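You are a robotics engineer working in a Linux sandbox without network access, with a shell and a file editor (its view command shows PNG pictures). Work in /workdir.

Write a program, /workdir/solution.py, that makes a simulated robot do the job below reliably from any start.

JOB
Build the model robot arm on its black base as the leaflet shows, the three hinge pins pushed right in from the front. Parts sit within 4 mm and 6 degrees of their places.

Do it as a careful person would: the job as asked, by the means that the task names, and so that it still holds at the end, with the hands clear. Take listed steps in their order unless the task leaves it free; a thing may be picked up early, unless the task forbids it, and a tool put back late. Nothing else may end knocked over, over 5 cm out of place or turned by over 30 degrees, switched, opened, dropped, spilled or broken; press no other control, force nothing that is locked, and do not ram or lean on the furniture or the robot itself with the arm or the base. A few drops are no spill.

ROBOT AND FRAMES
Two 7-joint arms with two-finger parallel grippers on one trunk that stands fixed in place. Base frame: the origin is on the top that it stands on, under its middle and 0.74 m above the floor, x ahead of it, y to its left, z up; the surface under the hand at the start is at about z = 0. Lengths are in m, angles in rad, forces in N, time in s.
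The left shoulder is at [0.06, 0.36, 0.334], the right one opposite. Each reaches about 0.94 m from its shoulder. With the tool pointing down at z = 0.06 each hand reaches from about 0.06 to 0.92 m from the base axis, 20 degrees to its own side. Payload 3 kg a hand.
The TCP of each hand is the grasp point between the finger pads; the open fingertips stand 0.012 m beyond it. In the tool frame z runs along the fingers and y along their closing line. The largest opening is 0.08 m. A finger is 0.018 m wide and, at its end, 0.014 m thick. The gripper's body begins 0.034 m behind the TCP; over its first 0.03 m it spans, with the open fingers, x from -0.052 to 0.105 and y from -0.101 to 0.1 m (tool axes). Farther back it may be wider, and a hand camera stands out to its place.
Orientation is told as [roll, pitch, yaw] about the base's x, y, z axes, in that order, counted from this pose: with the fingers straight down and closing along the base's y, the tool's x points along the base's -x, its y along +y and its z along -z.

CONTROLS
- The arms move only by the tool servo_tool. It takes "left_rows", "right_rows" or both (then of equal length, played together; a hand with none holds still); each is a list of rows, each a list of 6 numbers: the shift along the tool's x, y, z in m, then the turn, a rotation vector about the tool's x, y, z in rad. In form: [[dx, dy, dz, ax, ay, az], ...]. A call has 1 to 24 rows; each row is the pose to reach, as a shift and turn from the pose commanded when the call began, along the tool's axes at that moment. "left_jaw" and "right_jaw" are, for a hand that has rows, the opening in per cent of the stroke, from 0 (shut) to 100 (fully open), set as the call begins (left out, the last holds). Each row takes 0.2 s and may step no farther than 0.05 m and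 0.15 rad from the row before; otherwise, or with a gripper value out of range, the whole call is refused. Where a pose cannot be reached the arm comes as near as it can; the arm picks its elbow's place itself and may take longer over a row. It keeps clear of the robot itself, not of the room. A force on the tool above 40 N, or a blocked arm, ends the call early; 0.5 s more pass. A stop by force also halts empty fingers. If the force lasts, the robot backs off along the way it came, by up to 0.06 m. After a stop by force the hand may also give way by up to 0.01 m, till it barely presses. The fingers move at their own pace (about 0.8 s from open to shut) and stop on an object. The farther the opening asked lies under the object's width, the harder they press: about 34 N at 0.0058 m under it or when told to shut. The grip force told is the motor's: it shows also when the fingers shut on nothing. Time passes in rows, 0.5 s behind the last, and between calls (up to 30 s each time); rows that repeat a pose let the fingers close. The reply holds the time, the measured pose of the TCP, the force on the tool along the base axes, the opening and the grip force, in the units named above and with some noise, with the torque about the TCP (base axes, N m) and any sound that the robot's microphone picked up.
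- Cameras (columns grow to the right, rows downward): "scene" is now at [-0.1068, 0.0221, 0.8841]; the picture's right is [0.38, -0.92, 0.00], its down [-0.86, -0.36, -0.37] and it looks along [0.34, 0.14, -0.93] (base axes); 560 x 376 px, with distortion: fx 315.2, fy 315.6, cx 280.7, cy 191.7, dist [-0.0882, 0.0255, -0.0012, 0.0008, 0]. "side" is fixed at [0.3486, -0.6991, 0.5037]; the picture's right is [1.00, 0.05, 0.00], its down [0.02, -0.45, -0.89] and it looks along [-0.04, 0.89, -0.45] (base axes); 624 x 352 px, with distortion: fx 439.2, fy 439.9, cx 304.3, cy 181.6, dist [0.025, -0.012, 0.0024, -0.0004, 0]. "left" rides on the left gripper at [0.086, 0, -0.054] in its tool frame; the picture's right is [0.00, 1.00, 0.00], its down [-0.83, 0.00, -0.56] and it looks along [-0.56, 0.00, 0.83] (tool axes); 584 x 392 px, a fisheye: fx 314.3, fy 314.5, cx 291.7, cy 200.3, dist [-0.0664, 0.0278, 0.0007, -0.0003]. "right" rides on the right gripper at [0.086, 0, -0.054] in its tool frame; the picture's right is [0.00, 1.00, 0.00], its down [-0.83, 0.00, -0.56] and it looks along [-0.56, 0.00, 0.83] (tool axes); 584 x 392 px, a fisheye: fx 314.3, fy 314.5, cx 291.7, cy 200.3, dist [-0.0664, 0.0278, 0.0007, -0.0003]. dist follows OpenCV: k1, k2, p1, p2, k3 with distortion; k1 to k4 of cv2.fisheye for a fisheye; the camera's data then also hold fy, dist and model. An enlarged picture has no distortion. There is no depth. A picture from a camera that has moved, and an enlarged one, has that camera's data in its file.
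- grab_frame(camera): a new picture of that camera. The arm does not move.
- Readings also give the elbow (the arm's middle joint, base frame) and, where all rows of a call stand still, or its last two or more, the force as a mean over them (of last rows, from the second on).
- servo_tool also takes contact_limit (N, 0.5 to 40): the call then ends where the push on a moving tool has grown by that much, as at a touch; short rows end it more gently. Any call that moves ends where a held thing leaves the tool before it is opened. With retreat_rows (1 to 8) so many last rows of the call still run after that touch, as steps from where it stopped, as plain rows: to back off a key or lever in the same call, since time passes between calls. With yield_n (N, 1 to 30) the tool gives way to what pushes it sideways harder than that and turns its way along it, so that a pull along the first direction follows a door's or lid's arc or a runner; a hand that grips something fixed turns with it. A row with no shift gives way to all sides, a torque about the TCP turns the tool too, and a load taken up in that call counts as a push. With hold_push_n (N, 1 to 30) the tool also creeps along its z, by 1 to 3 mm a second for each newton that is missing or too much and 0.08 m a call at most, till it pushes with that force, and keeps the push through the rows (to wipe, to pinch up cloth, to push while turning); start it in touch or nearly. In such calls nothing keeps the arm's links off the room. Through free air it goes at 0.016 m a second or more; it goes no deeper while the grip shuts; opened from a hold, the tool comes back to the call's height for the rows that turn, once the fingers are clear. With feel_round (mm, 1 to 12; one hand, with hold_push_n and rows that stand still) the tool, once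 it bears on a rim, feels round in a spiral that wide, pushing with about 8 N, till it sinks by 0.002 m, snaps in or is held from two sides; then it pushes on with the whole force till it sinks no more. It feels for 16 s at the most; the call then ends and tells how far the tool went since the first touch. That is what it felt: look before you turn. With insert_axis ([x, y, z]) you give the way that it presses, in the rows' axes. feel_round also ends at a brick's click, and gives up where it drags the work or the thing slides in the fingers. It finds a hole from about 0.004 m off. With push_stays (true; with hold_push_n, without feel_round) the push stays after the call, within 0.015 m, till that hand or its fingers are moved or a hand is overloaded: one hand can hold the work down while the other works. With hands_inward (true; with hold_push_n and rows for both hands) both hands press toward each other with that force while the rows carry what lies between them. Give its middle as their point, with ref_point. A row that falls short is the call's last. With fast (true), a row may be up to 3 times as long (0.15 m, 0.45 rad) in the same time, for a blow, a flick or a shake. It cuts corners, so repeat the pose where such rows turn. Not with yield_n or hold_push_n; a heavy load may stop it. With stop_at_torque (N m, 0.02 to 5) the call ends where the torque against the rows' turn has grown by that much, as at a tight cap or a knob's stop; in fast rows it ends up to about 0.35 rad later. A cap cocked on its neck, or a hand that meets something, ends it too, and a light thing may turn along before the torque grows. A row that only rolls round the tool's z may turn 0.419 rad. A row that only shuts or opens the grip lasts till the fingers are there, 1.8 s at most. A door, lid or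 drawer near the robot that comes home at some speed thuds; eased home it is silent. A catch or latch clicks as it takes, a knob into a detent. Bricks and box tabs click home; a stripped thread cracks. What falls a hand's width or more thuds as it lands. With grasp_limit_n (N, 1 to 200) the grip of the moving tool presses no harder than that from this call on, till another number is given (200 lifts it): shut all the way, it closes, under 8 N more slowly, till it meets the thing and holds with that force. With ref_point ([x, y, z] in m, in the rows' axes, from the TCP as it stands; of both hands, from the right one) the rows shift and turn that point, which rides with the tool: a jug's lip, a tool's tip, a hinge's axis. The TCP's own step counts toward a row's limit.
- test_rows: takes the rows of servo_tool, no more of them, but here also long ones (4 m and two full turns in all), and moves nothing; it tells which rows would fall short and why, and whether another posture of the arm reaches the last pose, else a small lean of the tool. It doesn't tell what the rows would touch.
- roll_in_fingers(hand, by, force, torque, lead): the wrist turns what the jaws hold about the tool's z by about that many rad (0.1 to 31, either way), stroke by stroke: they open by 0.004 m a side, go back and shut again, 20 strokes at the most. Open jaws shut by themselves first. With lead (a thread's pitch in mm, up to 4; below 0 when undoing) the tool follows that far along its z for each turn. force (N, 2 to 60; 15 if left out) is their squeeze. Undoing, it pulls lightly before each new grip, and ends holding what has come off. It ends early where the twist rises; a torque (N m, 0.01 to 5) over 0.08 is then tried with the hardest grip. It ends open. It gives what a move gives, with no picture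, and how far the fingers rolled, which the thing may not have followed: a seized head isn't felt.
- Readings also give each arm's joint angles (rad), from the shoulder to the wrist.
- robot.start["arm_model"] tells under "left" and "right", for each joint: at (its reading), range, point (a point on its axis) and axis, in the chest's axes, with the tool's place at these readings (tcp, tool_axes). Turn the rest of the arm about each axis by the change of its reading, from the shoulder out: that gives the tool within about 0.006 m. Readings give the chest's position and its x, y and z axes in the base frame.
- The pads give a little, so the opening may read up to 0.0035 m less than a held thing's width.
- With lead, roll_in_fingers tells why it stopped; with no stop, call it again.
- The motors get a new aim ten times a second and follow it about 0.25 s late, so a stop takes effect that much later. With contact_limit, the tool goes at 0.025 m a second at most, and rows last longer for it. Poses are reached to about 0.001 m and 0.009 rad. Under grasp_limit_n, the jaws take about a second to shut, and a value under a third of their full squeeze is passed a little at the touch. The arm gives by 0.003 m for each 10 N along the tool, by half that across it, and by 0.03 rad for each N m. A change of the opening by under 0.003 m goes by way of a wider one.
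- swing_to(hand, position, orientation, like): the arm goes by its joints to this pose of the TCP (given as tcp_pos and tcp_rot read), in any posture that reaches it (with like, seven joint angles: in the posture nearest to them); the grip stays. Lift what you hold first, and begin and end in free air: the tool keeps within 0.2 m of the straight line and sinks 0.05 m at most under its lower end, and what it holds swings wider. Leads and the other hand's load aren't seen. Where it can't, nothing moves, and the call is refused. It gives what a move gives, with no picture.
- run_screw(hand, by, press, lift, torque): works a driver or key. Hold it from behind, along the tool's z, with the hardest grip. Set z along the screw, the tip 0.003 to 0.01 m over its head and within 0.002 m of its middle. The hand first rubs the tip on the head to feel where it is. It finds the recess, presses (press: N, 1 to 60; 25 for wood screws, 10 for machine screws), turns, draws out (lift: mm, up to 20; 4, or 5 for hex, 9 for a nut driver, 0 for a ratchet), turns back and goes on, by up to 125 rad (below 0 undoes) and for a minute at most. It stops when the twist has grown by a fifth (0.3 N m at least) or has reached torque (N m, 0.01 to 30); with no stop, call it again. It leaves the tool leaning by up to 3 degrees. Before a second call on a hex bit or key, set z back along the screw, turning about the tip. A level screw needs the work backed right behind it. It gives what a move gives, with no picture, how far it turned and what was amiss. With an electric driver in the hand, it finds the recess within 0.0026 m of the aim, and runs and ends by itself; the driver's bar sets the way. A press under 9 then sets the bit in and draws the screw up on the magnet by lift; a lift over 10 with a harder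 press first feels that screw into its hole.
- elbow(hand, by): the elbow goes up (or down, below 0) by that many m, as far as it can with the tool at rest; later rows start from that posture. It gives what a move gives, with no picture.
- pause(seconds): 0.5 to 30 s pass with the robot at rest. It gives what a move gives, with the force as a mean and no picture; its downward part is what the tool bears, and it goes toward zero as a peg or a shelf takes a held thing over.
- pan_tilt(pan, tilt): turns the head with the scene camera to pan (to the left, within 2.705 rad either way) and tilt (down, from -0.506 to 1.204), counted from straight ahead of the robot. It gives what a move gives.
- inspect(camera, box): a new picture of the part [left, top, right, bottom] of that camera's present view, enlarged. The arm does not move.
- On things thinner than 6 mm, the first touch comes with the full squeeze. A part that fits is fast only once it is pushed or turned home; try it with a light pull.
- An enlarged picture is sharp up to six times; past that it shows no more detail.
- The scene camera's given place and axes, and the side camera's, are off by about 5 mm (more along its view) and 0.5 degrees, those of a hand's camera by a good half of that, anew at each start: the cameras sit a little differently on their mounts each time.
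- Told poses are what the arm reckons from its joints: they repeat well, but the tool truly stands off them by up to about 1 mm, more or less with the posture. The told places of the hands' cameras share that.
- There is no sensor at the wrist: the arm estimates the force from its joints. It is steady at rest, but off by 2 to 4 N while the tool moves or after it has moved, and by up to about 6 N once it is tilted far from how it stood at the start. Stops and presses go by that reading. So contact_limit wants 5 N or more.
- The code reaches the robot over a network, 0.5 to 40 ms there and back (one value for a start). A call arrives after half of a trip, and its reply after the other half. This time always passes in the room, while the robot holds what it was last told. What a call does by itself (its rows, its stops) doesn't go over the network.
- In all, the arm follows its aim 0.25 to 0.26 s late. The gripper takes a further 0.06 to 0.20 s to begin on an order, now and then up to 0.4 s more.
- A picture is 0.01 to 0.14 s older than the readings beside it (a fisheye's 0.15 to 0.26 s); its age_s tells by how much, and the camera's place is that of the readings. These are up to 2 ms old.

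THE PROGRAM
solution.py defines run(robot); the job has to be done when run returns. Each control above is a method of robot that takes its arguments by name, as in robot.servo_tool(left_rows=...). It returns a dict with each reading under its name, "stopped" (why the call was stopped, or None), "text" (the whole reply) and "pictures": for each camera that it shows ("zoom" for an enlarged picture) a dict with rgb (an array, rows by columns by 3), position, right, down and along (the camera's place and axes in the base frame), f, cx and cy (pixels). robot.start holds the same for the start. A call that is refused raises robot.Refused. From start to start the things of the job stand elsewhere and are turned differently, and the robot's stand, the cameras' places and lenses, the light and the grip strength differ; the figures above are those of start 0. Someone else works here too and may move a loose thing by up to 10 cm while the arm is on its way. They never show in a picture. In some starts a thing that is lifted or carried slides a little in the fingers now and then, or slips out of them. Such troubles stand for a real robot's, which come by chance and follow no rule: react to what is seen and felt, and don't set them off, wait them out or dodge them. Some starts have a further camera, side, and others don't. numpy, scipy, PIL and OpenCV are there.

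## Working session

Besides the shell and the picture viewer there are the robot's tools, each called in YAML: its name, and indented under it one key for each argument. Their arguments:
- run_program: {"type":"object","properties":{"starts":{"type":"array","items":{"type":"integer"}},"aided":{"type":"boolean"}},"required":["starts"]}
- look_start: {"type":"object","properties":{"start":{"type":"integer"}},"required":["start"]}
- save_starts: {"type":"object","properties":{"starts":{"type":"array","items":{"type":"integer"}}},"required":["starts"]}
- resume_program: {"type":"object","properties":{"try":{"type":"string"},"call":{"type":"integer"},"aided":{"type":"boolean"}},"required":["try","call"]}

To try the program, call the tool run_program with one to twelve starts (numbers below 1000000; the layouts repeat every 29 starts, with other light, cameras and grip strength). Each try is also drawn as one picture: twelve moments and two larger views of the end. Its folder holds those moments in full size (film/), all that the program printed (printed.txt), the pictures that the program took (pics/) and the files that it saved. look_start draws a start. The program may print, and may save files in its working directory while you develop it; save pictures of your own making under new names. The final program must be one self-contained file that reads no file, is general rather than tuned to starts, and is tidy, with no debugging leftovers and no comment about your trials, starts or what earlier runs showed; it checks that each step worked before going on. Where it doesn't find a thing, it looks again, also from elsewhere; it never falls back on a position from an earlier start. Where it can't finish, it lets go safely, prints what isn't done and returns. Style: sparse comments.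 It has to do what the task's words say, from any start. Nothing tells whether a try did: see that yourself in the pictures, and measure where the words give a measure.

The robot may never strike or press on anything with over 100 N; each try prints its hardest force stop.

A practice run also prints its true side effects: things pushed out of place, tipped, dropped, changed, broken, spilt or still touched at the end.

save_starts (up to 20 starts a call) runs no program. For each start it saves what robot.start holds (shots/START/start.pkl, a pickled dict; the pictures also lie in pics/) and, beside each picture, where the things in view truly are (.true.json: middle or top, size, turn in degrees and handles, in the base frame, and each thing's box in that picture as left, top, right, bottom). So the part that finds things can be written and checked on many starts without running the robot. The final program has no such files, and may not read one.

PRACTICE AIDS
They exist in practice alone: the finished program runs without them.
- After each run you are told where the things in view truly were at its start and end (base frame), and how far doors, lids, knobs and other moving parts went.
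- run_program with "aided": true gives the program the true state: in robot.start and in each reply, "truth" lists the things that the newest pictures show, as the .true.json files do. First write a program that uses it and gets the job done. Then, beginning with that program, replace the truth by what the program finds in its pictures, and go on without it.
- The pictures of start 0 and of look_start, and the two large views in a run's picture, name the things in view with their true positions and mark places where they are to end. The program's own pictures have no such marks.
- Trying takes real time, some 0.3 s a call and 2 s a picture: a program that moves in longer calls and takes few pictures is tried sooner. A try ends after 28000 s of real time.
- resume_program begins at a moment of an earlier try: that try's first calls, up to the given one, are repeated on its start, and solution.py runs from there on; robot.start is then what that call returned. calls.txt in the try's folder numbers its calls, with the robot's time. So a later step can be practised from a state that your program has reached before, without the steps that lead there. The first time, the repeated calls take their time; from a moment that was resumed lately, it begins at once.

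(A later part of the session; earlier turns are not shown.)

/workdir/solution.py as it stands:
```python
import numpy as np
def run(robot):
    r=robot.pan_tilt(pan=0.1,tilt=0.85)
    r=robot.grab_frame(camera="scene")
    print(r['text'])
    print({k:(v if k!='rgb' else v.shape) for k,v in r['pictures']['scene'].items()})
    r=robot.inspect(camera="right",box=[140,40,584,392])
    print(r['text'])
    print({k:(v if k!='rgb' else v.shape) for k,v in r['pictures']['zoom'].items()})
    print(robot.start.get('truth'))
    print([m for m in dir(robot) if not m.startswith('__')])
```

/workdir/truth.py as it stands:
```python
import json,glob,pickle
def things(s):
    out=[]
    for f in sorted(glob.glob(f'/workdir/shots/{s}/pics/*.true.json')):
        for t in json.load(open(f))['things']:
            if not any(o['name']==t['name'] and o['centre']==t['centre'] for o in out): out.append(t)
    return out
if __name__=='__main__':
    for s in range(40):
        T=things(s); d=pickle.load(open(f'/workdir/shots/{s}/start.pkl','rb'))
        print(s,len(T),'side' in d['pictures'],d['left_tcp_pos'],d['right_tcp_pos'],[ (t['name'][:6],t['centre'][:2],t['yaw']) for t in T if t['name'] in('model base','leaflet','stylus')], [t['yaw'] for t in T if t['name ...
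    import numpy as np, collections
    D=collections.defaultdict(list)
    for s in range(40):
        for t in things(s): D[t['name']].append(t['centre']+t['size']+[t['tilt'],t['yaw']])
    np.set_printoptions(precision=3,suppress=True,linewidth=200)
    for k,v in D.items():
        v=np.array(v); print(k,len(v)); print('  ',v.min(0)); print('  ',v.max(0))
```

```bash
cd /workdir; python3 - <<'E'
from truth import things
for s in range(29):
    T=things(s)
    print(s,[(t['name'],t['centre'],t['yaw'],t['tilt']) for t in T if (t['name'] in('elbow housing','axis motor') and t['tilt']!=0)])
E
cat > lib0.py <<'E'
import numpy as np
from scipy.spatial.transform import Rotation as Rot
R0=np.diag([-1.,1.,-1.])
def rpy2R(r): return Rot.from_euler('xyz',r).as_matrix()@R0
def R2rpy(R): return Rot.from_matrix(R@R0.T).as_euler('xyz')
class Arm:
    def __init__(s,robot,name):
        s.robot=robot; s.name=name; r=robot.start
        s.p=np.array(r[name+'_tcp_pos'],float); s.R=rpy2R(r[name+'_tcp_rot']); s.last=r
    def go(s,p,R=None,jaw=None,step=0.04,hold=0,**kw):
        p=np.array(p,float); R=s.R if R is None else R
        rv=Rot.from_matrix(s.R.T@R).as_rotvec()
        n=max(1,int(np.ceil(max(np.linalg.norm(p-s.p)/step,np.linalg.norm(rv)/0.14))))
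        P=[(s.p+(p-s.p)*k/n,s.R@Rot.from_rotvec(rv*k/n).as_matrix()) for k in range(1,n+1)]
        P+= [P[-1]]*hold
        while P:
            c,P=P[:24],P[24:]
            rows=[list(s.R.T@(a-s.p))+list(Rot.from_matrix(s.R.T@b).as_rotvec()) for a,b in c]
            a={s.name+'_rows':[[float(x) for x in r] for r in rows]}
            if jaw is not None: a[s.name+'_jaw']=jaw
            r=s.robot.servo_tool(**a,**kw); s.last=r
            if r['stopped']:
                print('stopped',r['stopped'])
                s.p=np.array(r[s.name+'_tcp_pos'],float); s.R=rpy2R(r[s.name+'_tcp_rot']); return r
            s.p,s.R=c[-1]
        return r
E
cat lib0.py > solution.py; cat >> solution.py <<'E'
def run(robot):
    L=Arm(robot,'left'); R=Arm(robot,'right')
    r=R.go([0.45,-0.35,0.35]); print(r['text']); print(r['pictures'].keys())
    r=L.go([0.36,0.10,0.33],rpy2R([0,0,0.14]))
    r=L.go([0.40,0.05,0.16],rpy2R([0,-0.35,0.14]),hold=2); print(r['text'])
    r=robot.grab_frame(camera='left')
    p=r['pictures']['left']
    for x in range(40,540,100):
        for y in (20,110,200):
            robot.inspect(camera='left',box=[x,y,x+120,y+120])
E
```

```text
0 []
1 []
2 []
3 []
4 []
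5 []
6 []
7 []
8 []
9 []
10 [('axis motor', [0.474, -0.171, 0.014], -78.0, 90)]
11 []
12 []
13 []
14 []
15 []
16 []
17 []
18 []
19 []
20 []
21 []
22 [('elbow housing', [0.462, 0.23, 0.02], -81.0, 90)]
23 []
24 []
25 []
26 []
27 []
28 []
```

run_program:
  starts: [0]
  aided: true

```text
start 0: the program ran to its end; ended at 8 s after 19 calls; force stops 0; side effects: none; picture: runs/004_start0/film.png
truly, at the start (base frame, m): model base middle [0.298, 0.176, 0.032], turned -122.0 degrees; dial ring middle [0.427, 0.341, 0.005], turned -165.0 degrees; turret middle [0.162, 0.505, 0.035], turned 41.0 degrees; lower arm middle [0.27, 0.358, 0.01], turned -86.0 degrees; elbow housing middle [0.286, 0.487, 0.045], turned -56.0 degrees; forearm middle [0.122, -0.168, 0.016], turned 112.0 degrees; wrist housing middle [0.088, 0.131, 0.018], turned 106.0 degrees; hinge pin middle [0.324, -0.006, 0.014], turned -74.0 degrees; hinge pin middle [0.339, -0.055, 0.014], turned -74.0 degrees; hinge pin middle [0.352, -0.102, 0.014], turned -74.0 degrees; axis motor middle [0.333, -0.189, 0.02], turned 30.0 degrees; axis motor middle [0.107, 0.22, 0.02], turned -47.0 degrees; axis motor middle [0.251, -0.043, 0.02], turned 31.0 degrees; tool flange middle [0.413, 0.126, 0.018], turned 53.0 degrees; stylus middle [0.453, -0.227, 0.046], turned -85.0 degrees; leaflet middle [0.621, 0.072, 0.133], turned -82.0 degrees
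truly, at the end (base frame, m): model base middle [0.298, 0.176, 0.032], turned -122.0 degrees; dial ring middle [0.427, 0.341, 0.005], turned -165.0 degrees; turret middle [0.162, 0.505, 0.035], turned 41.0 degrees; lower arm middle [0.27, 0.358, 0.01], turned -86.0 degrees; elbow housing middle [0.286, 0.487, 0.045], turned -56.0 degrees; forearm middle [0.122, -0.168, 0.016], turned 112.0 degrees; wrist housing middle [0.088, 0.131, 0.018], turned 106.0 degrees; hinge pin middle [0.324, -0.006, 0.014], turned -74.0 degrees; hinge pin middle [0.339, -0.055, 0.014], turned -74.0 degrees; hinge pin middle [0.352, -0.102, 0.014], turned -74.0 degrees; axis motor middle [0.333, -0.189, 0.02], turned 30.0 degrees; axis motor middle [0.107, 0.22, 0.02], turned -47.0 degrees; axis motor middle [0.251, -0.043, 0.02], turned 31.0 degrees; tool flange middle [0.413, 0.126, 0.018], turned 53.0 degrees; stylus middle [0.453, -0.227, 0.046], turned -85.0 degrees; pin rest middle [0.341, -0.054, 0.008], turned -74.0 degrees
time: 2.5
left_tcp_pos: [0.4572, 0.4403, 0.2605]
left_tcp_rot: [-0.002, 0.0, -0.002]
left_contact_force: [1.5, 3.3, -0.1]
left_wrist_torque: [-0.34, 0.24, -0.11]
left_grip_width: 0.0799
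left_grip_force: 0.1
left_joint angles: [-0.23, -0.332, 0.03, 2.625, 0.014, 0.85, -0.211]
left_elbow: [0.036, 0.3521, 0.66]
right_tcp_pos: [0.4507, -0.3503, 0.3496]
right_tcp_rot: [0.001, -0.002, 0.0]
right_contact_force: [0.1, 2.2, -0.9]
right_wrist_torque: [-0.24, 0.0, -0.15]
right_grip_width: 0.0799
right_grip_force: 0.1
right_joint angles: [0.218, -0.506, -0.176, 2.524, -0.093, 1.119, 0.105]
right_elbow: [-0.017, -0.392, 0.6499]
right joints allow a turn about the tool's z of: [2.967, -4.538]
chest position: [-0.0, -0.0, 0.3339]
chest axes: [[1.0, -0.0002, 0.0], [0.0002, 1.0, 0.0], [0.0, 0.0, 1.0]]
head pan, tilt: [0.394, 1.196]
dict_keys([])
time: 7.5
left_tcp_pos: [0.3994, 0.0502, 0.1601]
left_tcp_rot: [0.003, -0.35, 0.138]
left_contact_force: [-1.2, -1.9, 1.5]
left_mean force: [-1.08, -1.17, 0.79]
left_wrist_torque: [0.19, -0.12, -0.03]
left_grip_width: 0.0799
left_grip_force: 0.0
left_joint angles: [-0.904, -0.101, 1.662, 2.637, -0.572, 0.328, 1.435]
left_elbow: [0.1001, 0.2782, 0.6479]
right_tcp_pos: [0.4506, -0.3504, 0.3496]
right_tcp_rot: [0.0, 0.0, -0.002]
right_contact_force: [0.1, 2.5, -0.5]
right_mean force: [-0.01, 2.36, -0.27]
right_wrist_torque: [-0.3, 0.0, -0.07]
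right_grip_width: 0.0799
right_grip_force: 0.1
right_joint angles: [0.218, -0.506, -0.176, 2.524, -0.094, 1.121, 0.105]
right_elbow: [-0.017, -0.392, 0.6499]
left joints allow a turn about the tool's z of: [5.061, -1.745]
chest position: [-0.0, -0.0, 0.3339]
chest axes: [[1.0, 0.0, 0.0], [0.0, 1.0, 0.0], [0.0, 0.0, 1.0]]
head pan, tilt: [0.394, 1.196]
```

```bash
cd /workdir; ls runs/004_start0/pics; python3 - <<'E'
from PIL import Image
import glob
fs=sorted(glob.glob('/workdir/runs/004_start0/pics/*zoom.png'))
ims=[Image.open(f) for f in fs]; print([i.size for i in ims])
W=Image.new('RGB',(5*300,3*300))
for j,im in enumerate(ims): W.paste(im.resize((300,300)),(300*(j//3),300*(j%3)))
W.rotate(180).save('pics/a.png')
Image.open(sorted(glob.glob('/workdir/runs/004_start0/pics/*left.png'))[-1]).rotate(180).resize((1168,784)).save('pics/b.png')
E
```

```text
000_left.json
000_left.png
000_right.json
000_right.png
000_scene.json
000_scene.png
000_side.json
000_side.png
005_left.json
005_left.png
006_zoom.json
006_zoom.png
007_zoom.json
007_zoom.png
008_zoom.json
008_zoom.png
009_zoom.json
009_zoom.png
010_zoom.json
010_zoom.png
011_zoom.json
011_zoom.png
012_zoom.json
012_zoom.png
013_zoom.json
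013_zoom.png
014_zoom.json
014_zoom.png
015_zoom.json
015_zoom.png
016_zoom.json
016_zoom.png
017_zoom.json
017_zoom.png
018_zoom.json
018_zoom.png
019_zoom.json
019_zoom.png
020_zoom.json
020_zoom.png
[(584, 584), (584, 584), (584, 584), (584, 584), (584, 584), (584, 584), (584, 584), (584, 584), (584, 584), (584, 584), (584, 584), (584, 584), (584, 584), (584, 584), (584, 584)]
```

View /workdir/pics/a.png

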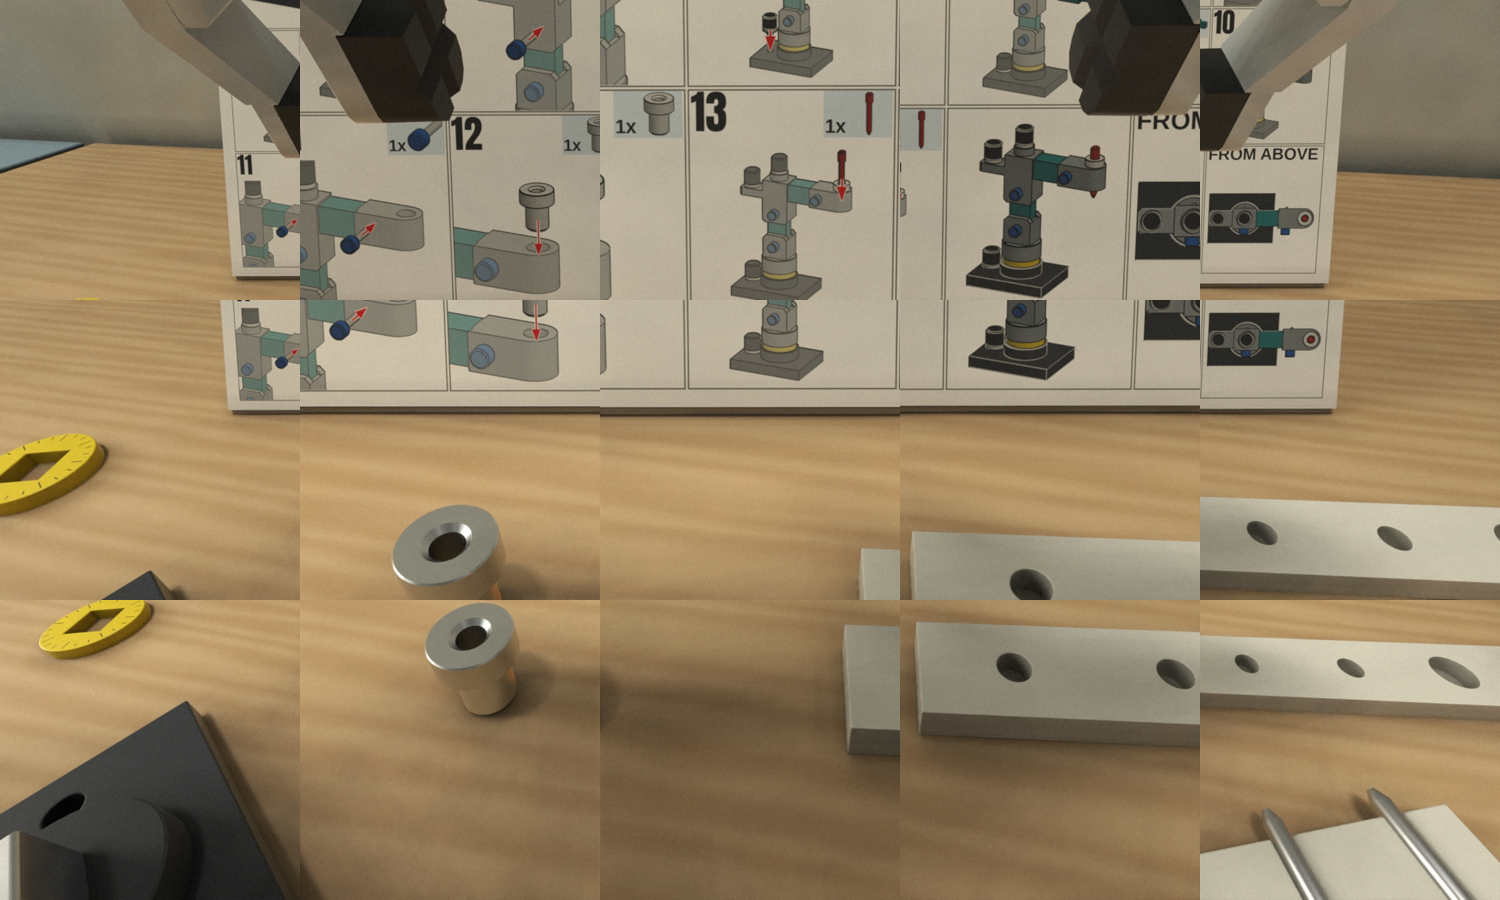

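View /workdir/pics/b.png

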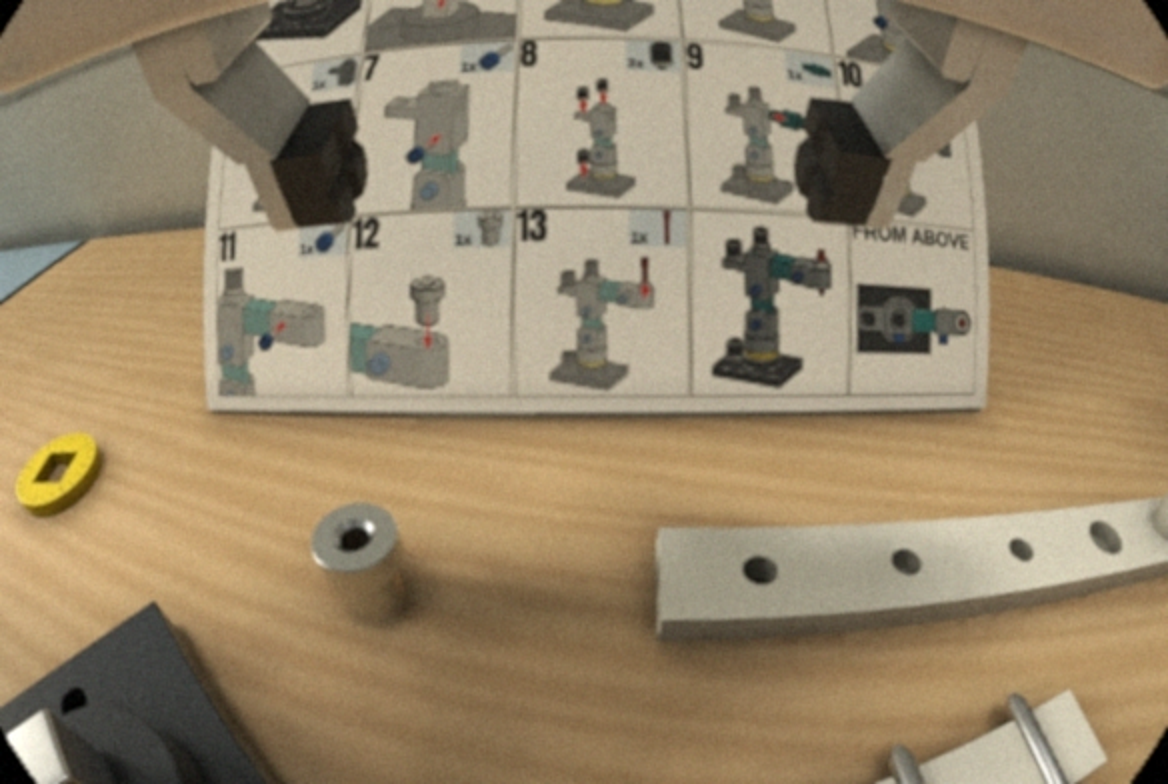

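View /workdir/runs/004_start0/film.png

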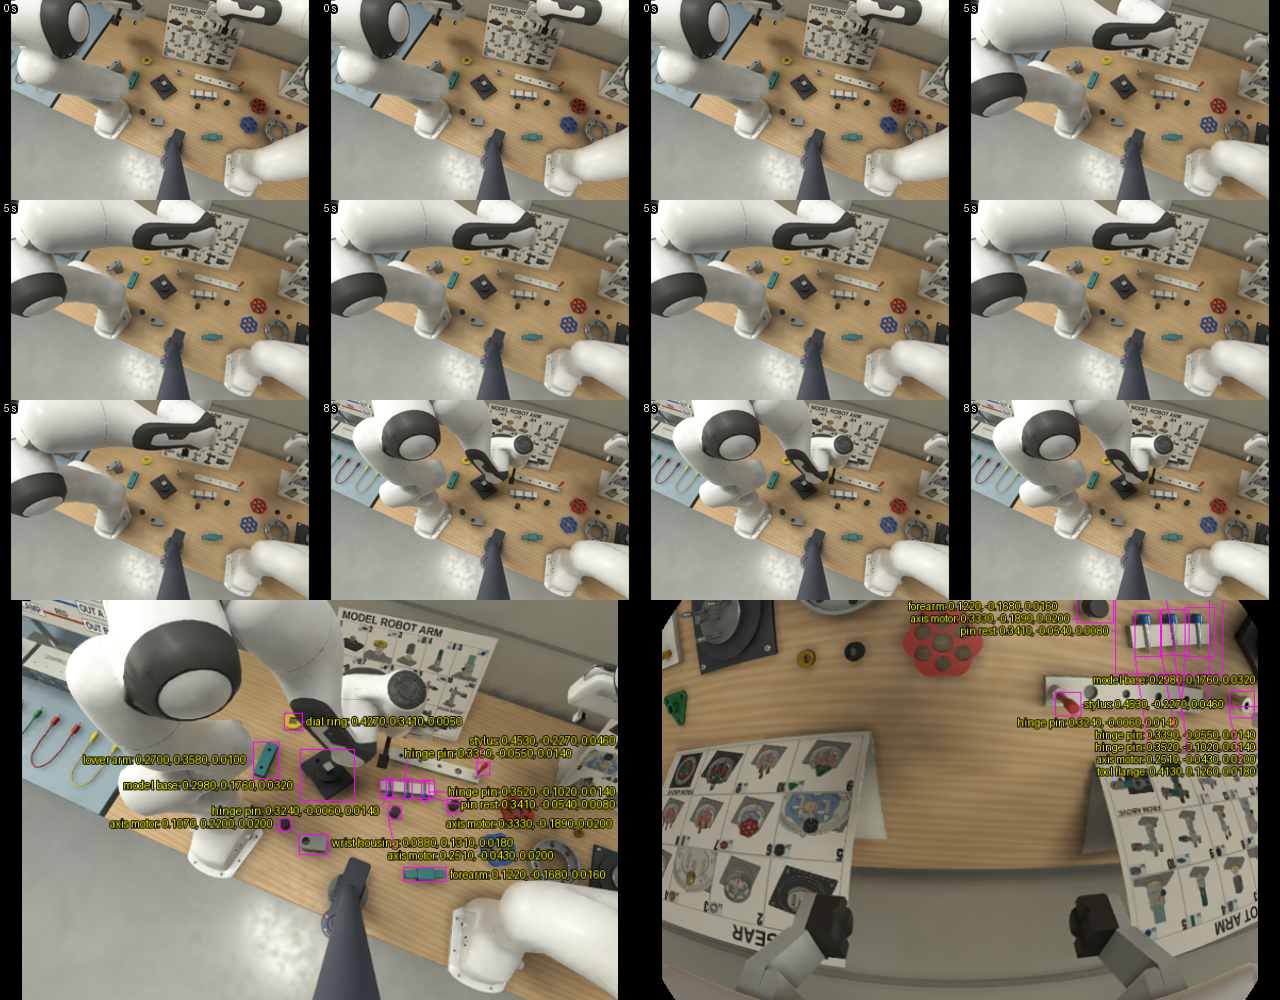

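```bash
cd /workdir; cat runs/004_start0/pics/00[6-9]_zoom.json runs/004_start0/pics/005_left.json; cat >> lib0.py <<'E'
def project(c,P):
    P=np.atleast_2d(P)-np.array(c['position'])
    x,y,z=P@np.array(c['right']),P@np.array(c['down']),P@np.array(c['along'])
    if c.get('model')=='fisheye':
        r=np.hypot(x,y)+1e-12; t=np.arctan2(r,z); k=c['dist']
        d=t*(1+k[0]*t**2+k[1]*t**4+k[2]*t**6+k[3]*t**8)/r
        a,b=x*d,y*d
    else:
        a,b=x/z,y/z
        if c.get('model')=='radial':
            k1,k2,p1,p2,k3=c['dist']; r2=a*a+b*b; g=1+k1*r2+k2*r2**2+k3*r2**3
            a,b=a*g+2*p1*a*b+p2*(r2+2*a*a),b*g+p1*(r2+2*b*b)+2*p2*a*b
    return np.stack([c['f']*a+c['cx'],c.get('fy',c['f'])*b+c['cy']],1)
def zoom(robot,name,c,P,rad):
    u=project(c,P)[0]; d=np.linalg.norm(np.array(P)-c['position']); h=c['f']*rad/d
    return robot.inspect(camera=name,box=[float(u[0]-h),float(u[1]-h),float(u[0]+h),float(u[1]+h)])['pictures']['zoom']
E
cat lib0.py > solution.py; cat >> solution.py <<'E'
def run(robot):
    L=Arm(robot,'left'); R=Arm(robot,'right')
    r=R.go([0.45,-0.35,0.35])
    r=L.go([0.36,0.10,0.35],rpy2R([0,0,0.14]))
    r=L.go([0.42,0.05,0.36],rpy2R([0,-0.4,0.14]),hold=2); print(r['text'])
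    c=robot.grab_frame(camera='left')['pictures']['left']
    yaw=np.radians(8); fw=np.array([np.cos(yaw),np.sin(yaw),0]); lf=np.array([-fw[1],fw[0],0])
    C=np.array([0.621,0.072,0])
    for row in range(3):
        t=[0.72,0.44,0.16][row]
        for col in range(5):
            P=C+fw*(-0.096+0.15*t)+[0,0,0.265*t]+lf*(2-col)*0.081
            zoom(robot,'left',c,P,0.052)
E
```

```text
{"position": [0.3007, 0.0368, 0.1817], "right": [-0.1377, 0.9904, 0.0041], "down": [0.5792, 0.0771, 0.8115], "along": [0.8035, 0.114, -0.5843], "f": 664.5, "cx": 888.4, "cy": 679.4, "age_s": 0.256}{"position": [0.3007, 0.0369, 0.1817], "right": [-0.1377, 0.9904, 0.0041], "down": [0.5793, 0.0772, 0.8115], "along": [0.8035, 0.114, -0.5844], "f": 847.7, "cx": 967.5, "cy": 410.6, "age_s": 0.249}{"position": [0.3007, 0.0369, 0.1817], "right": [-0.1377, 0.9904, 0.004], "down": [0.5793, 0.0773, 0.8115], "along": [0.8035, 0.114, -0.5844], "f": 795.1, "cx": 942.2, "cy": 68.4, "age_s": 0.232}{"position": [0.3007, 0.0369, 0.1817], "right": [-0.1378, 0.9904, 0.004], "down": [0.5793, 0.0773, 0.8115], "along": [0.8034, 0.114, -0.5844], "f": 1061.8, "cx": 679.4, "cy": 791.1, "age_s": 0.239}{"position": [0.3007, 0.0368, 0.1817], "right": [-0.1377, 0.9904, 0.0042], "down": [0.5792, 0.0771, 0.8116], "along": [0.8035, 0.1141, -0.5843], "f": 314.3, "cx": 291.7, "cy": 200.3, "fy": 314.5, "dist": [-0.0664, 0.0278, 0.0007, -0.0003], "model": "fisheye", "age_s": 0.249}
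```

run_program:
  starts: [0]

```text
start 0: the program ran to its end; ended at 8 s after 19 calls; force stops 0; side effects: none; picture: runs/005_start0/film.png
truly, at the start (base frame, m): model base middle [0.298, 0.176, 0.032], turned -122.0 degrees; dial ring middle [0.427, 0.341, 0.005], turned -165.0 degrees; turret middle [0.162, 0.505, 0.035], turned 41.0 degrees; lower arm middle [0.27, 0.358, 0.01], turned -86.0 degrees; elbow housing middle [0.286, 0.487, 0.045], turned -56.0 degrees; forearm middle [0.122, -0.168, 0.016], turned 112.0 degrees; wrist housing middle [0.088, 0.131, 0.018], turned 106.0 degrees; hinge pin middle [0.324, -0.006, 0.014], turned -74.0 degrees; hinge pin middle [0.339, -0.055, 0.014], turned -74.0 degrees; hinge pin middle [0.352, -0.102, 0.014], turned -74.0 degrees; axis motor middle [0.333, -0.189, 0.02], turned 30.0 degrees; axis motor middle [0.107, 0.22, 0.02], turned -47.0 degrees; axis motor middle [0.251, -0.043, 0.02], turned 31.0 degrees; tool flange middle [0.413, 0.126, 0.018], turned 53.0 degrees; stylus middle [0.453, -0.227, 0.046], turned -85.0 degrees; leaflet middle [0.621, 0.072, 0.133], turned -82.0 degrees
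truly, at the end (base frame, m): model base middle [0.298, 0.176, 0.032], turned -122.0 degrees; dial ring middle [0.427, 0.341, 0.005], turned -165.0 degrees; turret middle [0.162, 0.505, 0.035], turned 41.0 degrees; lower arm middle [0.27, 0.358, 0.01], turned -86.0 degrees; elbow housing middle [0.286, 0.487, 0.045], turned -56.0 degrees; forearm middle [0.122, -0.168, 0.016], turned 112.0 degrees; wrist housing middle [0.088, 0.131, 0.018], turned 106.0 degrees; hinge pin middle [0.324, -0.006, 0.014], turned -74.0 degrees; hinge pin middle [0.339, -0.055, 0.014], turned -74.0 degrees; hinge pin middle [0.352, -0.102, 0.014], turned -74.0 degrees; axis motor middle [0.333, -0.189, 0.02], turned 30.0 degrees; axis motor middle [0.107, 0.22, 0.02], turned -47.0 degrees; axis motor middle [0.251, -0.043, 0.02], turned 31.0 degrees; tool flange middle [0.413, 0.126, 0.018], turned 53.0 degrees; stylus middle [0.453, -0.227, 0.046], turned -85.0 degrees; leaflet middle [0.621, 0.072, 0.133], turned -82.0 degrees
time: 7.5
left_tcp_pos: [0.4192, 0.0496, 0.3599]
left_tcp_rot: [0.0, -0.398, 0.138]
left_contact_force: [-0.8, -0.7, 0.6]
left_mean force: [-0.68, -0.46, 0.21]
left_wrist_torque: [0.09, -0.1, -0.1]
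left_grip_width: 0.0799
left_grip_force: 0.0
left_joint angles: [-0.054, -0.518, 0.799, 2.464, 0.091, 0.785, 0.806]
left_elbow: [-0.0429, 0.2952, 0.6369]
right_tcp_pos: [0.4512, -0.35, 0.3498]
right_tcp_rot: [0.0, 0.0, -0.002]
right_contact_force: [0.2, 2.1, -0.5]
right_mean force: [0.1, 2.02, -0.35]
right_wrist_torque: [-0.25, -0.01, -0.11]
right_grip_width: 0.0799
right_grip_force: 0.1
right_joint angles: [0.218, -0.504, -0.176, 2.522, -0.093, 1.121, 0.106]
right_elbow: [-0.017, -0.392, 0.6499]
left joints allow a turn about the tool's z of: [4.887, -1.745]
chest position: [-0.0, -0.0, 0.3339]
chest axes: [[1.0, 0.0, 0.0], [0.0, 1.0, 0.0], [0.0, 0.0, 1.0]]
head pan, tilt: [0.394, 1.196]
```

```bash
cd /workdir; cat > mont.py <<'E'
import sys,glob
from PIL import Image
def mont(fs,out,cols,size=None,rot=0):
    ims=[Image.open(f).convert('RGB') if isinstance(f,str) else Image.fromarray(f) for f in fs]
    if rot: ims=[i.rotate(rot) for i in ims]
    w=size or ims[0].size[0]
    ims=[i.resize((w,int(i.size[1]*w/i.size[0])),Image.LANCZOS) for i in ims]
    h=max(i.size[1] for i in ims)
    W=Image.new('RGB',(cols*w,h*((len(ims)+cols-1)//cols)))
    for j,im in enumerate(ims): W.paste(im,(w*(j%cols),h*(j//cols)))
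    W.save(out)
E
python3 - <<'E'
from mont import *
fs=sorted(glob.glob('/workdir/runs/005_start0/pics/*zoom.png'))
mont(fs[:6],'pics/a.png',3,rot=180); mont(fs[6:12],'pics/b.png',3,rot=180); mont(fs[12:],'pics/c.png',3,rot=180)
E
```

```text
(no output)
```

View /workdir/pics/a.png

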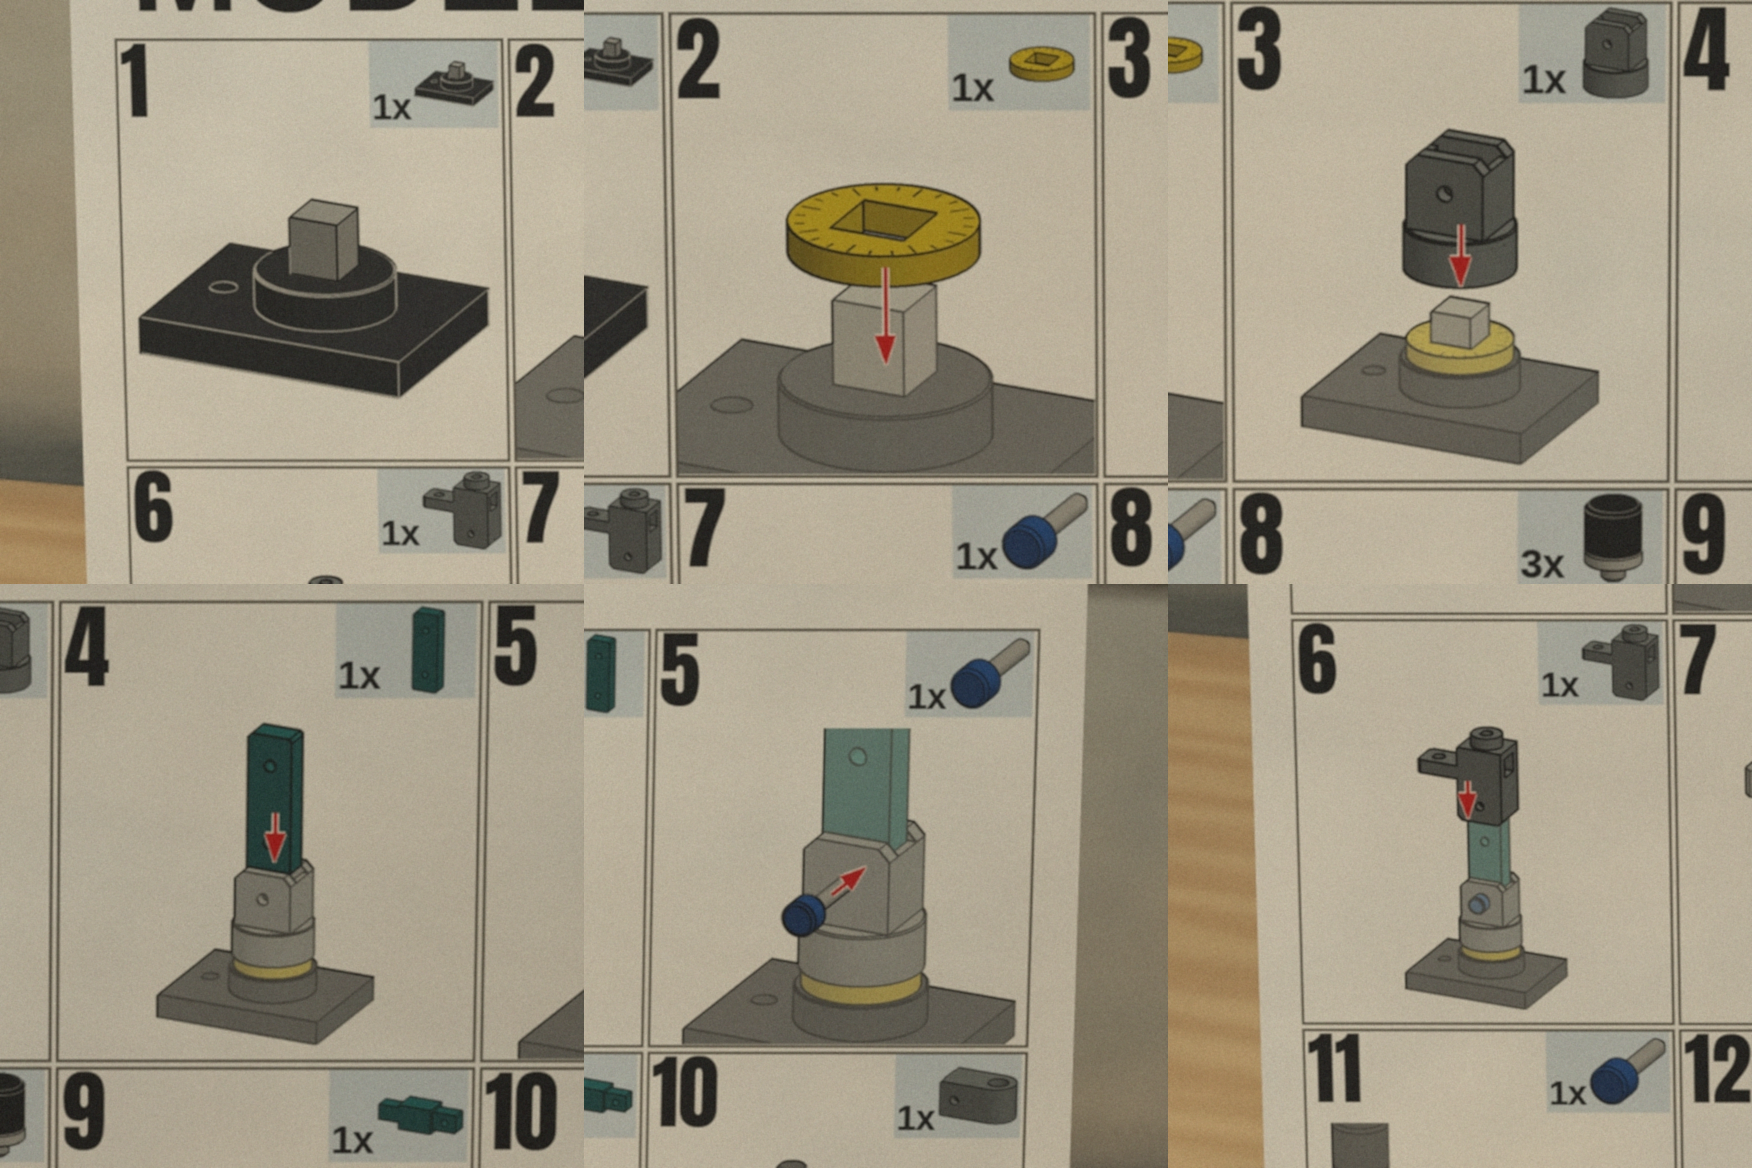

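View /workdir/pics/b.png

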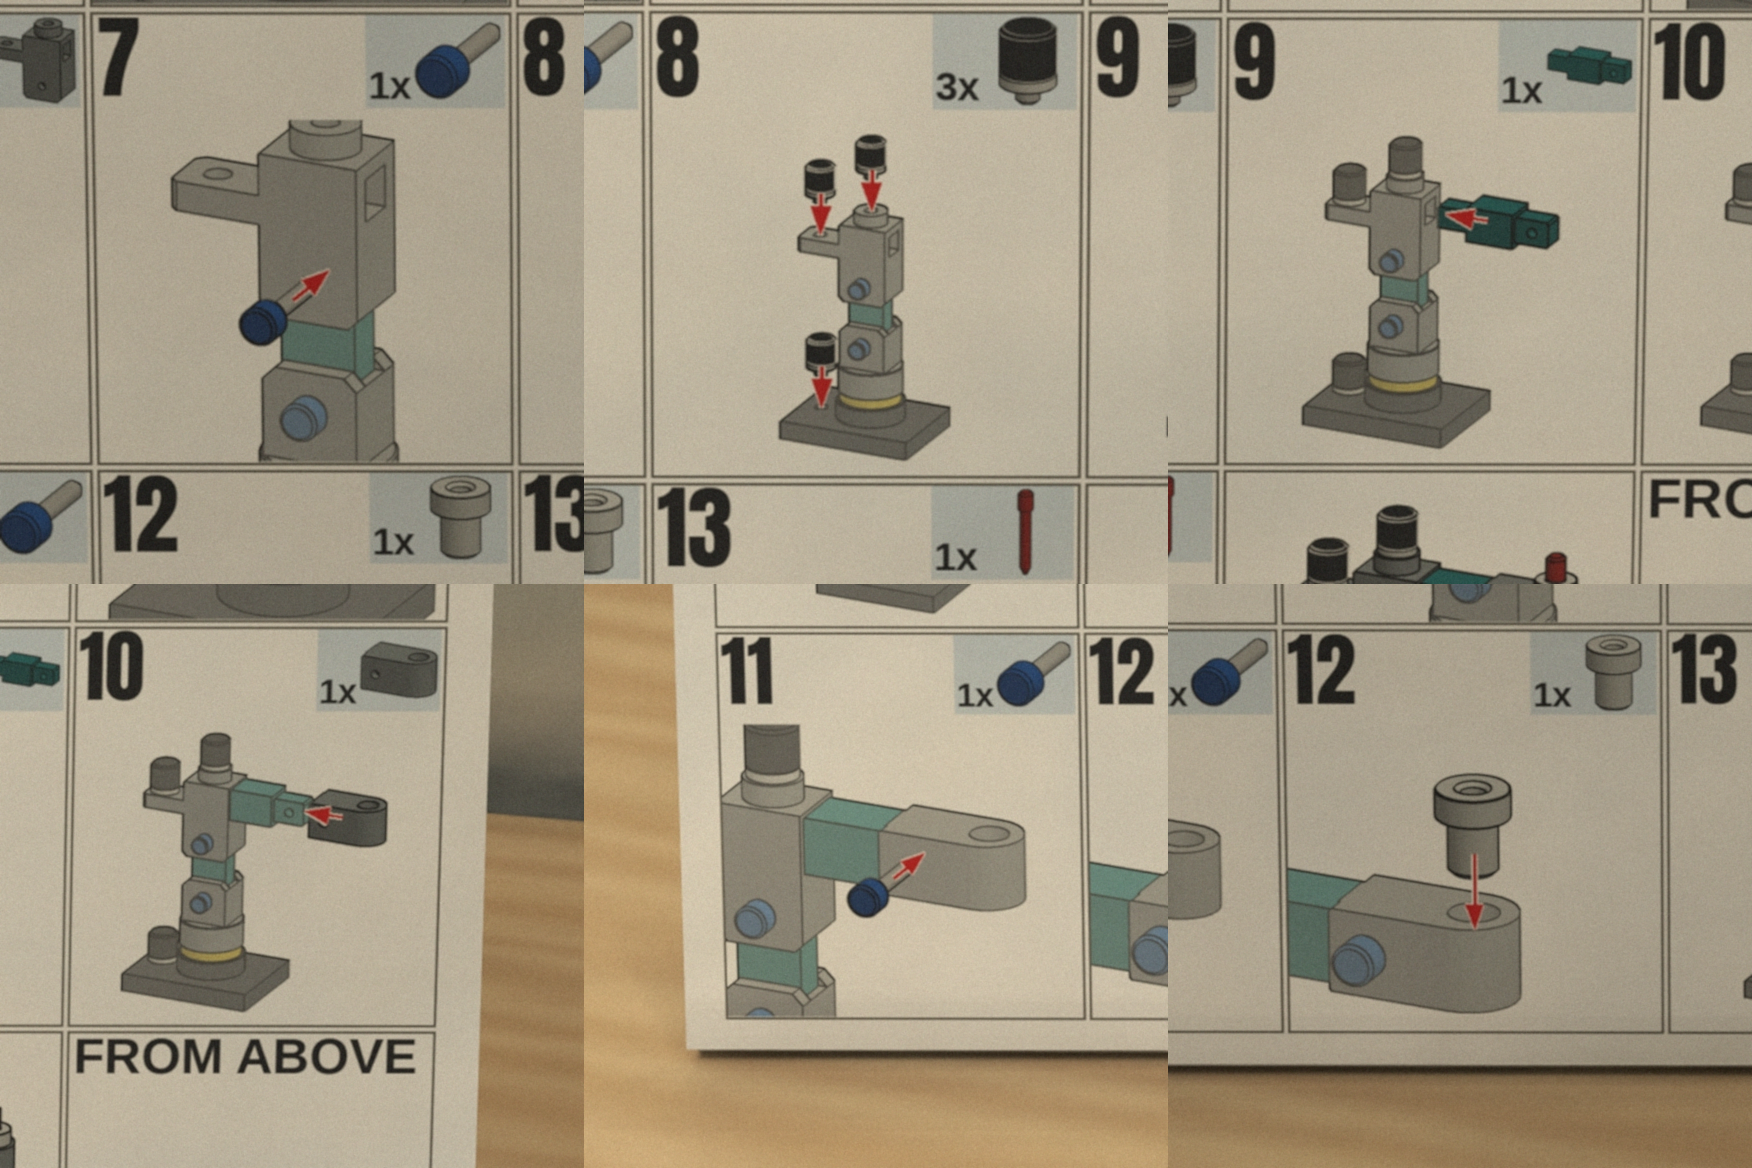

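View /workdir/pics/c.png

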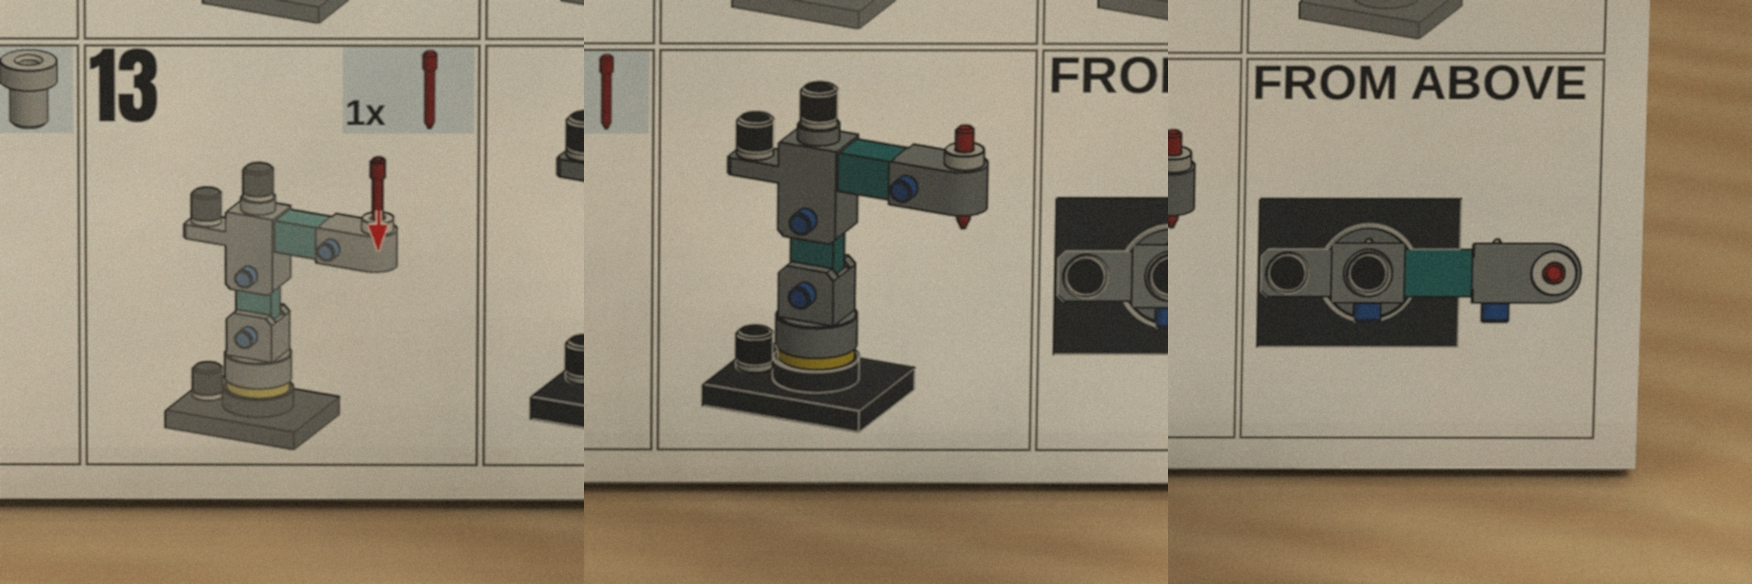

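```bash
cd /workdir
cat lib0.py > solution.py; cat >> solution.py <<'E'
CAM=np.array([0.086,0,-0.054]); AL=np.array([-0.5609,0,0.8279])
def view(P,yaw,pitch,d):
    R=rpy2R([0,pitch,yaw])
    return np.array(P)-R@AL*d-R@CAM,R
def run(robot):
    L=Arm(robot,'left'); R=Arm(robot,'right')
    T={}
    for t in robot.start['truth']: T[t['name']]=t
    def shots(A,name,rad,views):
        P=np.array(T[name]['centre'])
        for yaw,pitch,d in views:
            p,Rr=view(P,yaw,pitch,d)
            A.go([A.p[0],A.p[1],max(A.p[2],0.2)])
            A.go([p[0],p[1],max(p[2],0.2)],Rr)
            r=A.go(p,Rr,hold=3)
            err=np.linalg.norm(r[A.name+'_tcp_pos']-p)
            c=dict(robot.start['pictures'][A.name]); Rm=rpy2R(r[A.name+'_tcp_rot'])
            c['position']=r[A.name+'_tcp_pos']+Rm@CAM; c['right']=Rm@[0,1,0]; c['along']=Rm@AL; c['down']=np.cross(c['along'],c['right'])
            zoom(robot,A.name,c,P,rad)
            print(name,yaw,pitch,round(err,4),r[A.name+'_joint angles'])
    R.go([0.45,-0.45,0.35])
    L.go([0.36,0.3,0.3])
    V=[(0,0.5,0.25),(0,0,0.22),(-1.5,-0.3,0.26),(-1.5,0.1,0.22),(1.2,0,0.22),(-2.8,0,0.22)]
    shots(L,'model base',0.085,V)
    shots(L,'dial ring',0.04,[(0,0.4,0.2),(-1.5,0,0.18)])
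    shots(L,'lower arm',0.065,[(0,0.4,0.2),(-1.5,0,0.2),(0,-0.2,0.22)])
    shots(L,'elbow housing',0.07,[(0,0.5,0.27),(0.6,-0.2,0.27),(-1.0,-0.2,0.27),(-2.5,-0.2,0.27),(2.1,-0.2,0.27)])
    shots(L,'turret',0.055,[(0.7,0.5,0.25),(0.7,0,0.25),(2.3,0,0.25),(1.5,-0.2,0.25)])
    L.go([0.4,0.45,0.35],R0)
    shots(R,'wrist housing',0.05,[(1.5,0.4,0.2),(1.85,-0.2,0.22),(3.0,0,0.22),(0.5,0,0.22)])
    shots(R,'forearm',0.062,[(1.5,0.4,0.2),(1.85,-0.2,0.22),(3.0,0,0.22),(0.5,0,0.22)])
    shots(R,'axis motor',0.035,[(0,0.4,0.2),(0.,-0.4,0.22)])
    shots(R,'tool flange',0.03,[(0,0.4,0.2),(1.5,-0.4,0.22)])
    shots(R,'hinge pin',0.04,[(0,0.5,0.2),(0.3,-0.3,0.2),(1.85,-0.3,0.22)])
    shots(R,'stylus',0.055,[(0,0.3,0.25),(0.,-0.4,0.25)])
E
```

```text
(no output)
```

run_program:
  starts: [0]
  aided: true

```text
start 0: the program crashed; ended at 42 s after 38 calls; force stops 0; side effects: none; picture: runs/006_start0/film.png
truly, at the start (base frame, m): model base middle [0.298, 0.176, 0.032], turned -122.0 degrees; dial ring middle [0.427, 0.341, 0.005], turned -165.0 degrees; turret middle [0.162, 0.505, 0.035], turned 41.0 degrees; lower arm middle [0.27, 0.358, 0.01], turned -86.0 degrees; elbow housing middle [0.286, 0.487, 0.045], turned -56.0 degrees; forearm middle [0.122, -0.168, 0.016], turned 112.0 degrees; wrist housing middle [0.088, 0.131, 0.018], turned 106.0 degrees; hinge pin middle [0.324, -0.006, 0.014], turned -74.0 degrees; hinge pin middle [0.339, -0.055, 0.014], turned -74.0 degrees; hinge pin middle [0.352, -0.102, 0.014], turned -74.0 degrees; axis motor middle [0.333, -0.189, 0.02], turned 30.0 degrees; axis motor middle [0.107, 0.22, 0.02], turned -47.0 degrees; axis motor middle [0.251, -0.043, 0.02], turned 31.0 degrees;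 tool flange middle [0.413, 0.126, 0.018], turned 53.0 degrees; stylus middle [0.453, -0.227, 0.046], turned -85.0 degrees; leaflet middle [0.621, 0.072, 0.133], turned -82.0 degrees
truly, at the end (base frame, m): model base middle [0.298, 0.176, 0.032], turned -122.0 degrees; dial ring middle [0.427, 0.341, 0.005], turned -165.0 degrees; turret middle [0.162, 0.505, 0.035], turned 41.0 degrees; lower arm middle [0.27, 0.358, 0.01], turned -86.0 degrees; elbow housing middle [0.286, 0.487, 0.045], turned -56.0 degrees; forearm middle [0.122, -0.168, 0.016], turned 112.0 degrees; wrist housing middle [0.088, 0.131, 0.018], turned 106.0 degrees; hinge pin middle [0.324, -0.006, 0.014], turned -74.0 degrees; hinge pin middle [0.339, -0.055, 0.014], turned -74.0 degrees; hinge pin middle [0.352, -0.102, 0.014], turned -74.0 degrees; axis motor middle [0.333, -0.189, 0.02], turned 30.0 degrees; axis motor middle [0.107, 0.22, 0.02], turned -47.0 degrees; axis motor middle [0.251, -0.043, 0.02], turned 31.0 degrees; tool flange middle [0.413, 0.126, 0.018], turned 53.0 degrees; stylus middle [0.453, -0.227, 0.046], turned -85.0 degrees; parts rack middle [0.443, -0.106, 0.018], turned -85.0 degrees
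model base 0 0.5 0.0004 [0.096, -0.201, 0.401, 2.641, 0.323, 1.166, 0.269]
model base 0 0 0.0006 [-0.07, -0.885, 1.126, 3.032, 1.045, 0.937, 0.052]
model base -1.5 -0.3 0.0857 [-0.379, -1.714, 1.274, 3.032, 1.37, 1.723, -0.667]
model base -1.5 0.1 0.0546 [-0.864, -1.033, 1.426, 2.588, 0.979, 1.482, -0.646]
model base 1.2 0 0.1013 [-0.972, -0.995, 1.541, 2.48, 1.061, 1.363, 2.072]
model base -2.8 0 0.0756 [-0.967, -0.993, 1.539, 2.484, 1.063, 1.356, 2.073]
dial ring 0 0.4 0.2019 [-0.909, -0.995, 1.571, 2.606, 1.127, 1.292, 2.021]
dial ring -1.5 0 0.2268 [-1.199, -0.757, 1.88, 2.375, 0.665, 1.33, 0.836]
Traceback (most recent call last):
  File "solution.py", line 68, in run
    shots(L,'lower arm',0.065,[(0,0.4,0.2),(-1.5,0,0.2),(0,-0.2,0.22)])
    ~~~~~^^^^^^^^^^^^^^^^^^^^^^^^^^^^^^^^^^^^^^^^^^^^^^^^^^^^^^^^^^^^^^
  File "solution.py", line 61, in shots
    zoom(robot,A.name,c,P,rad)
    ~~~~^^^^^^^^^^^^^^^^^^^^^^
  File "solution.py", line 42, in zoom
    return robot.inspect(camera=name,box=[float(u[0]-h),float(u[1]-h),float(u[0]+h),float(u[1]+h)])['pictures']['zoom']
           ~~~~~~~~~~~~~^^^^^^^^^^^^^^^^^^^^^^^^^^^^^^^^^^^^^^^^^^^^^^^^^^^^^^^^^^^^^^^^^^^^^^^^^^^
Refused: 396.8211906057544 is not a number from 0 to 392
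```

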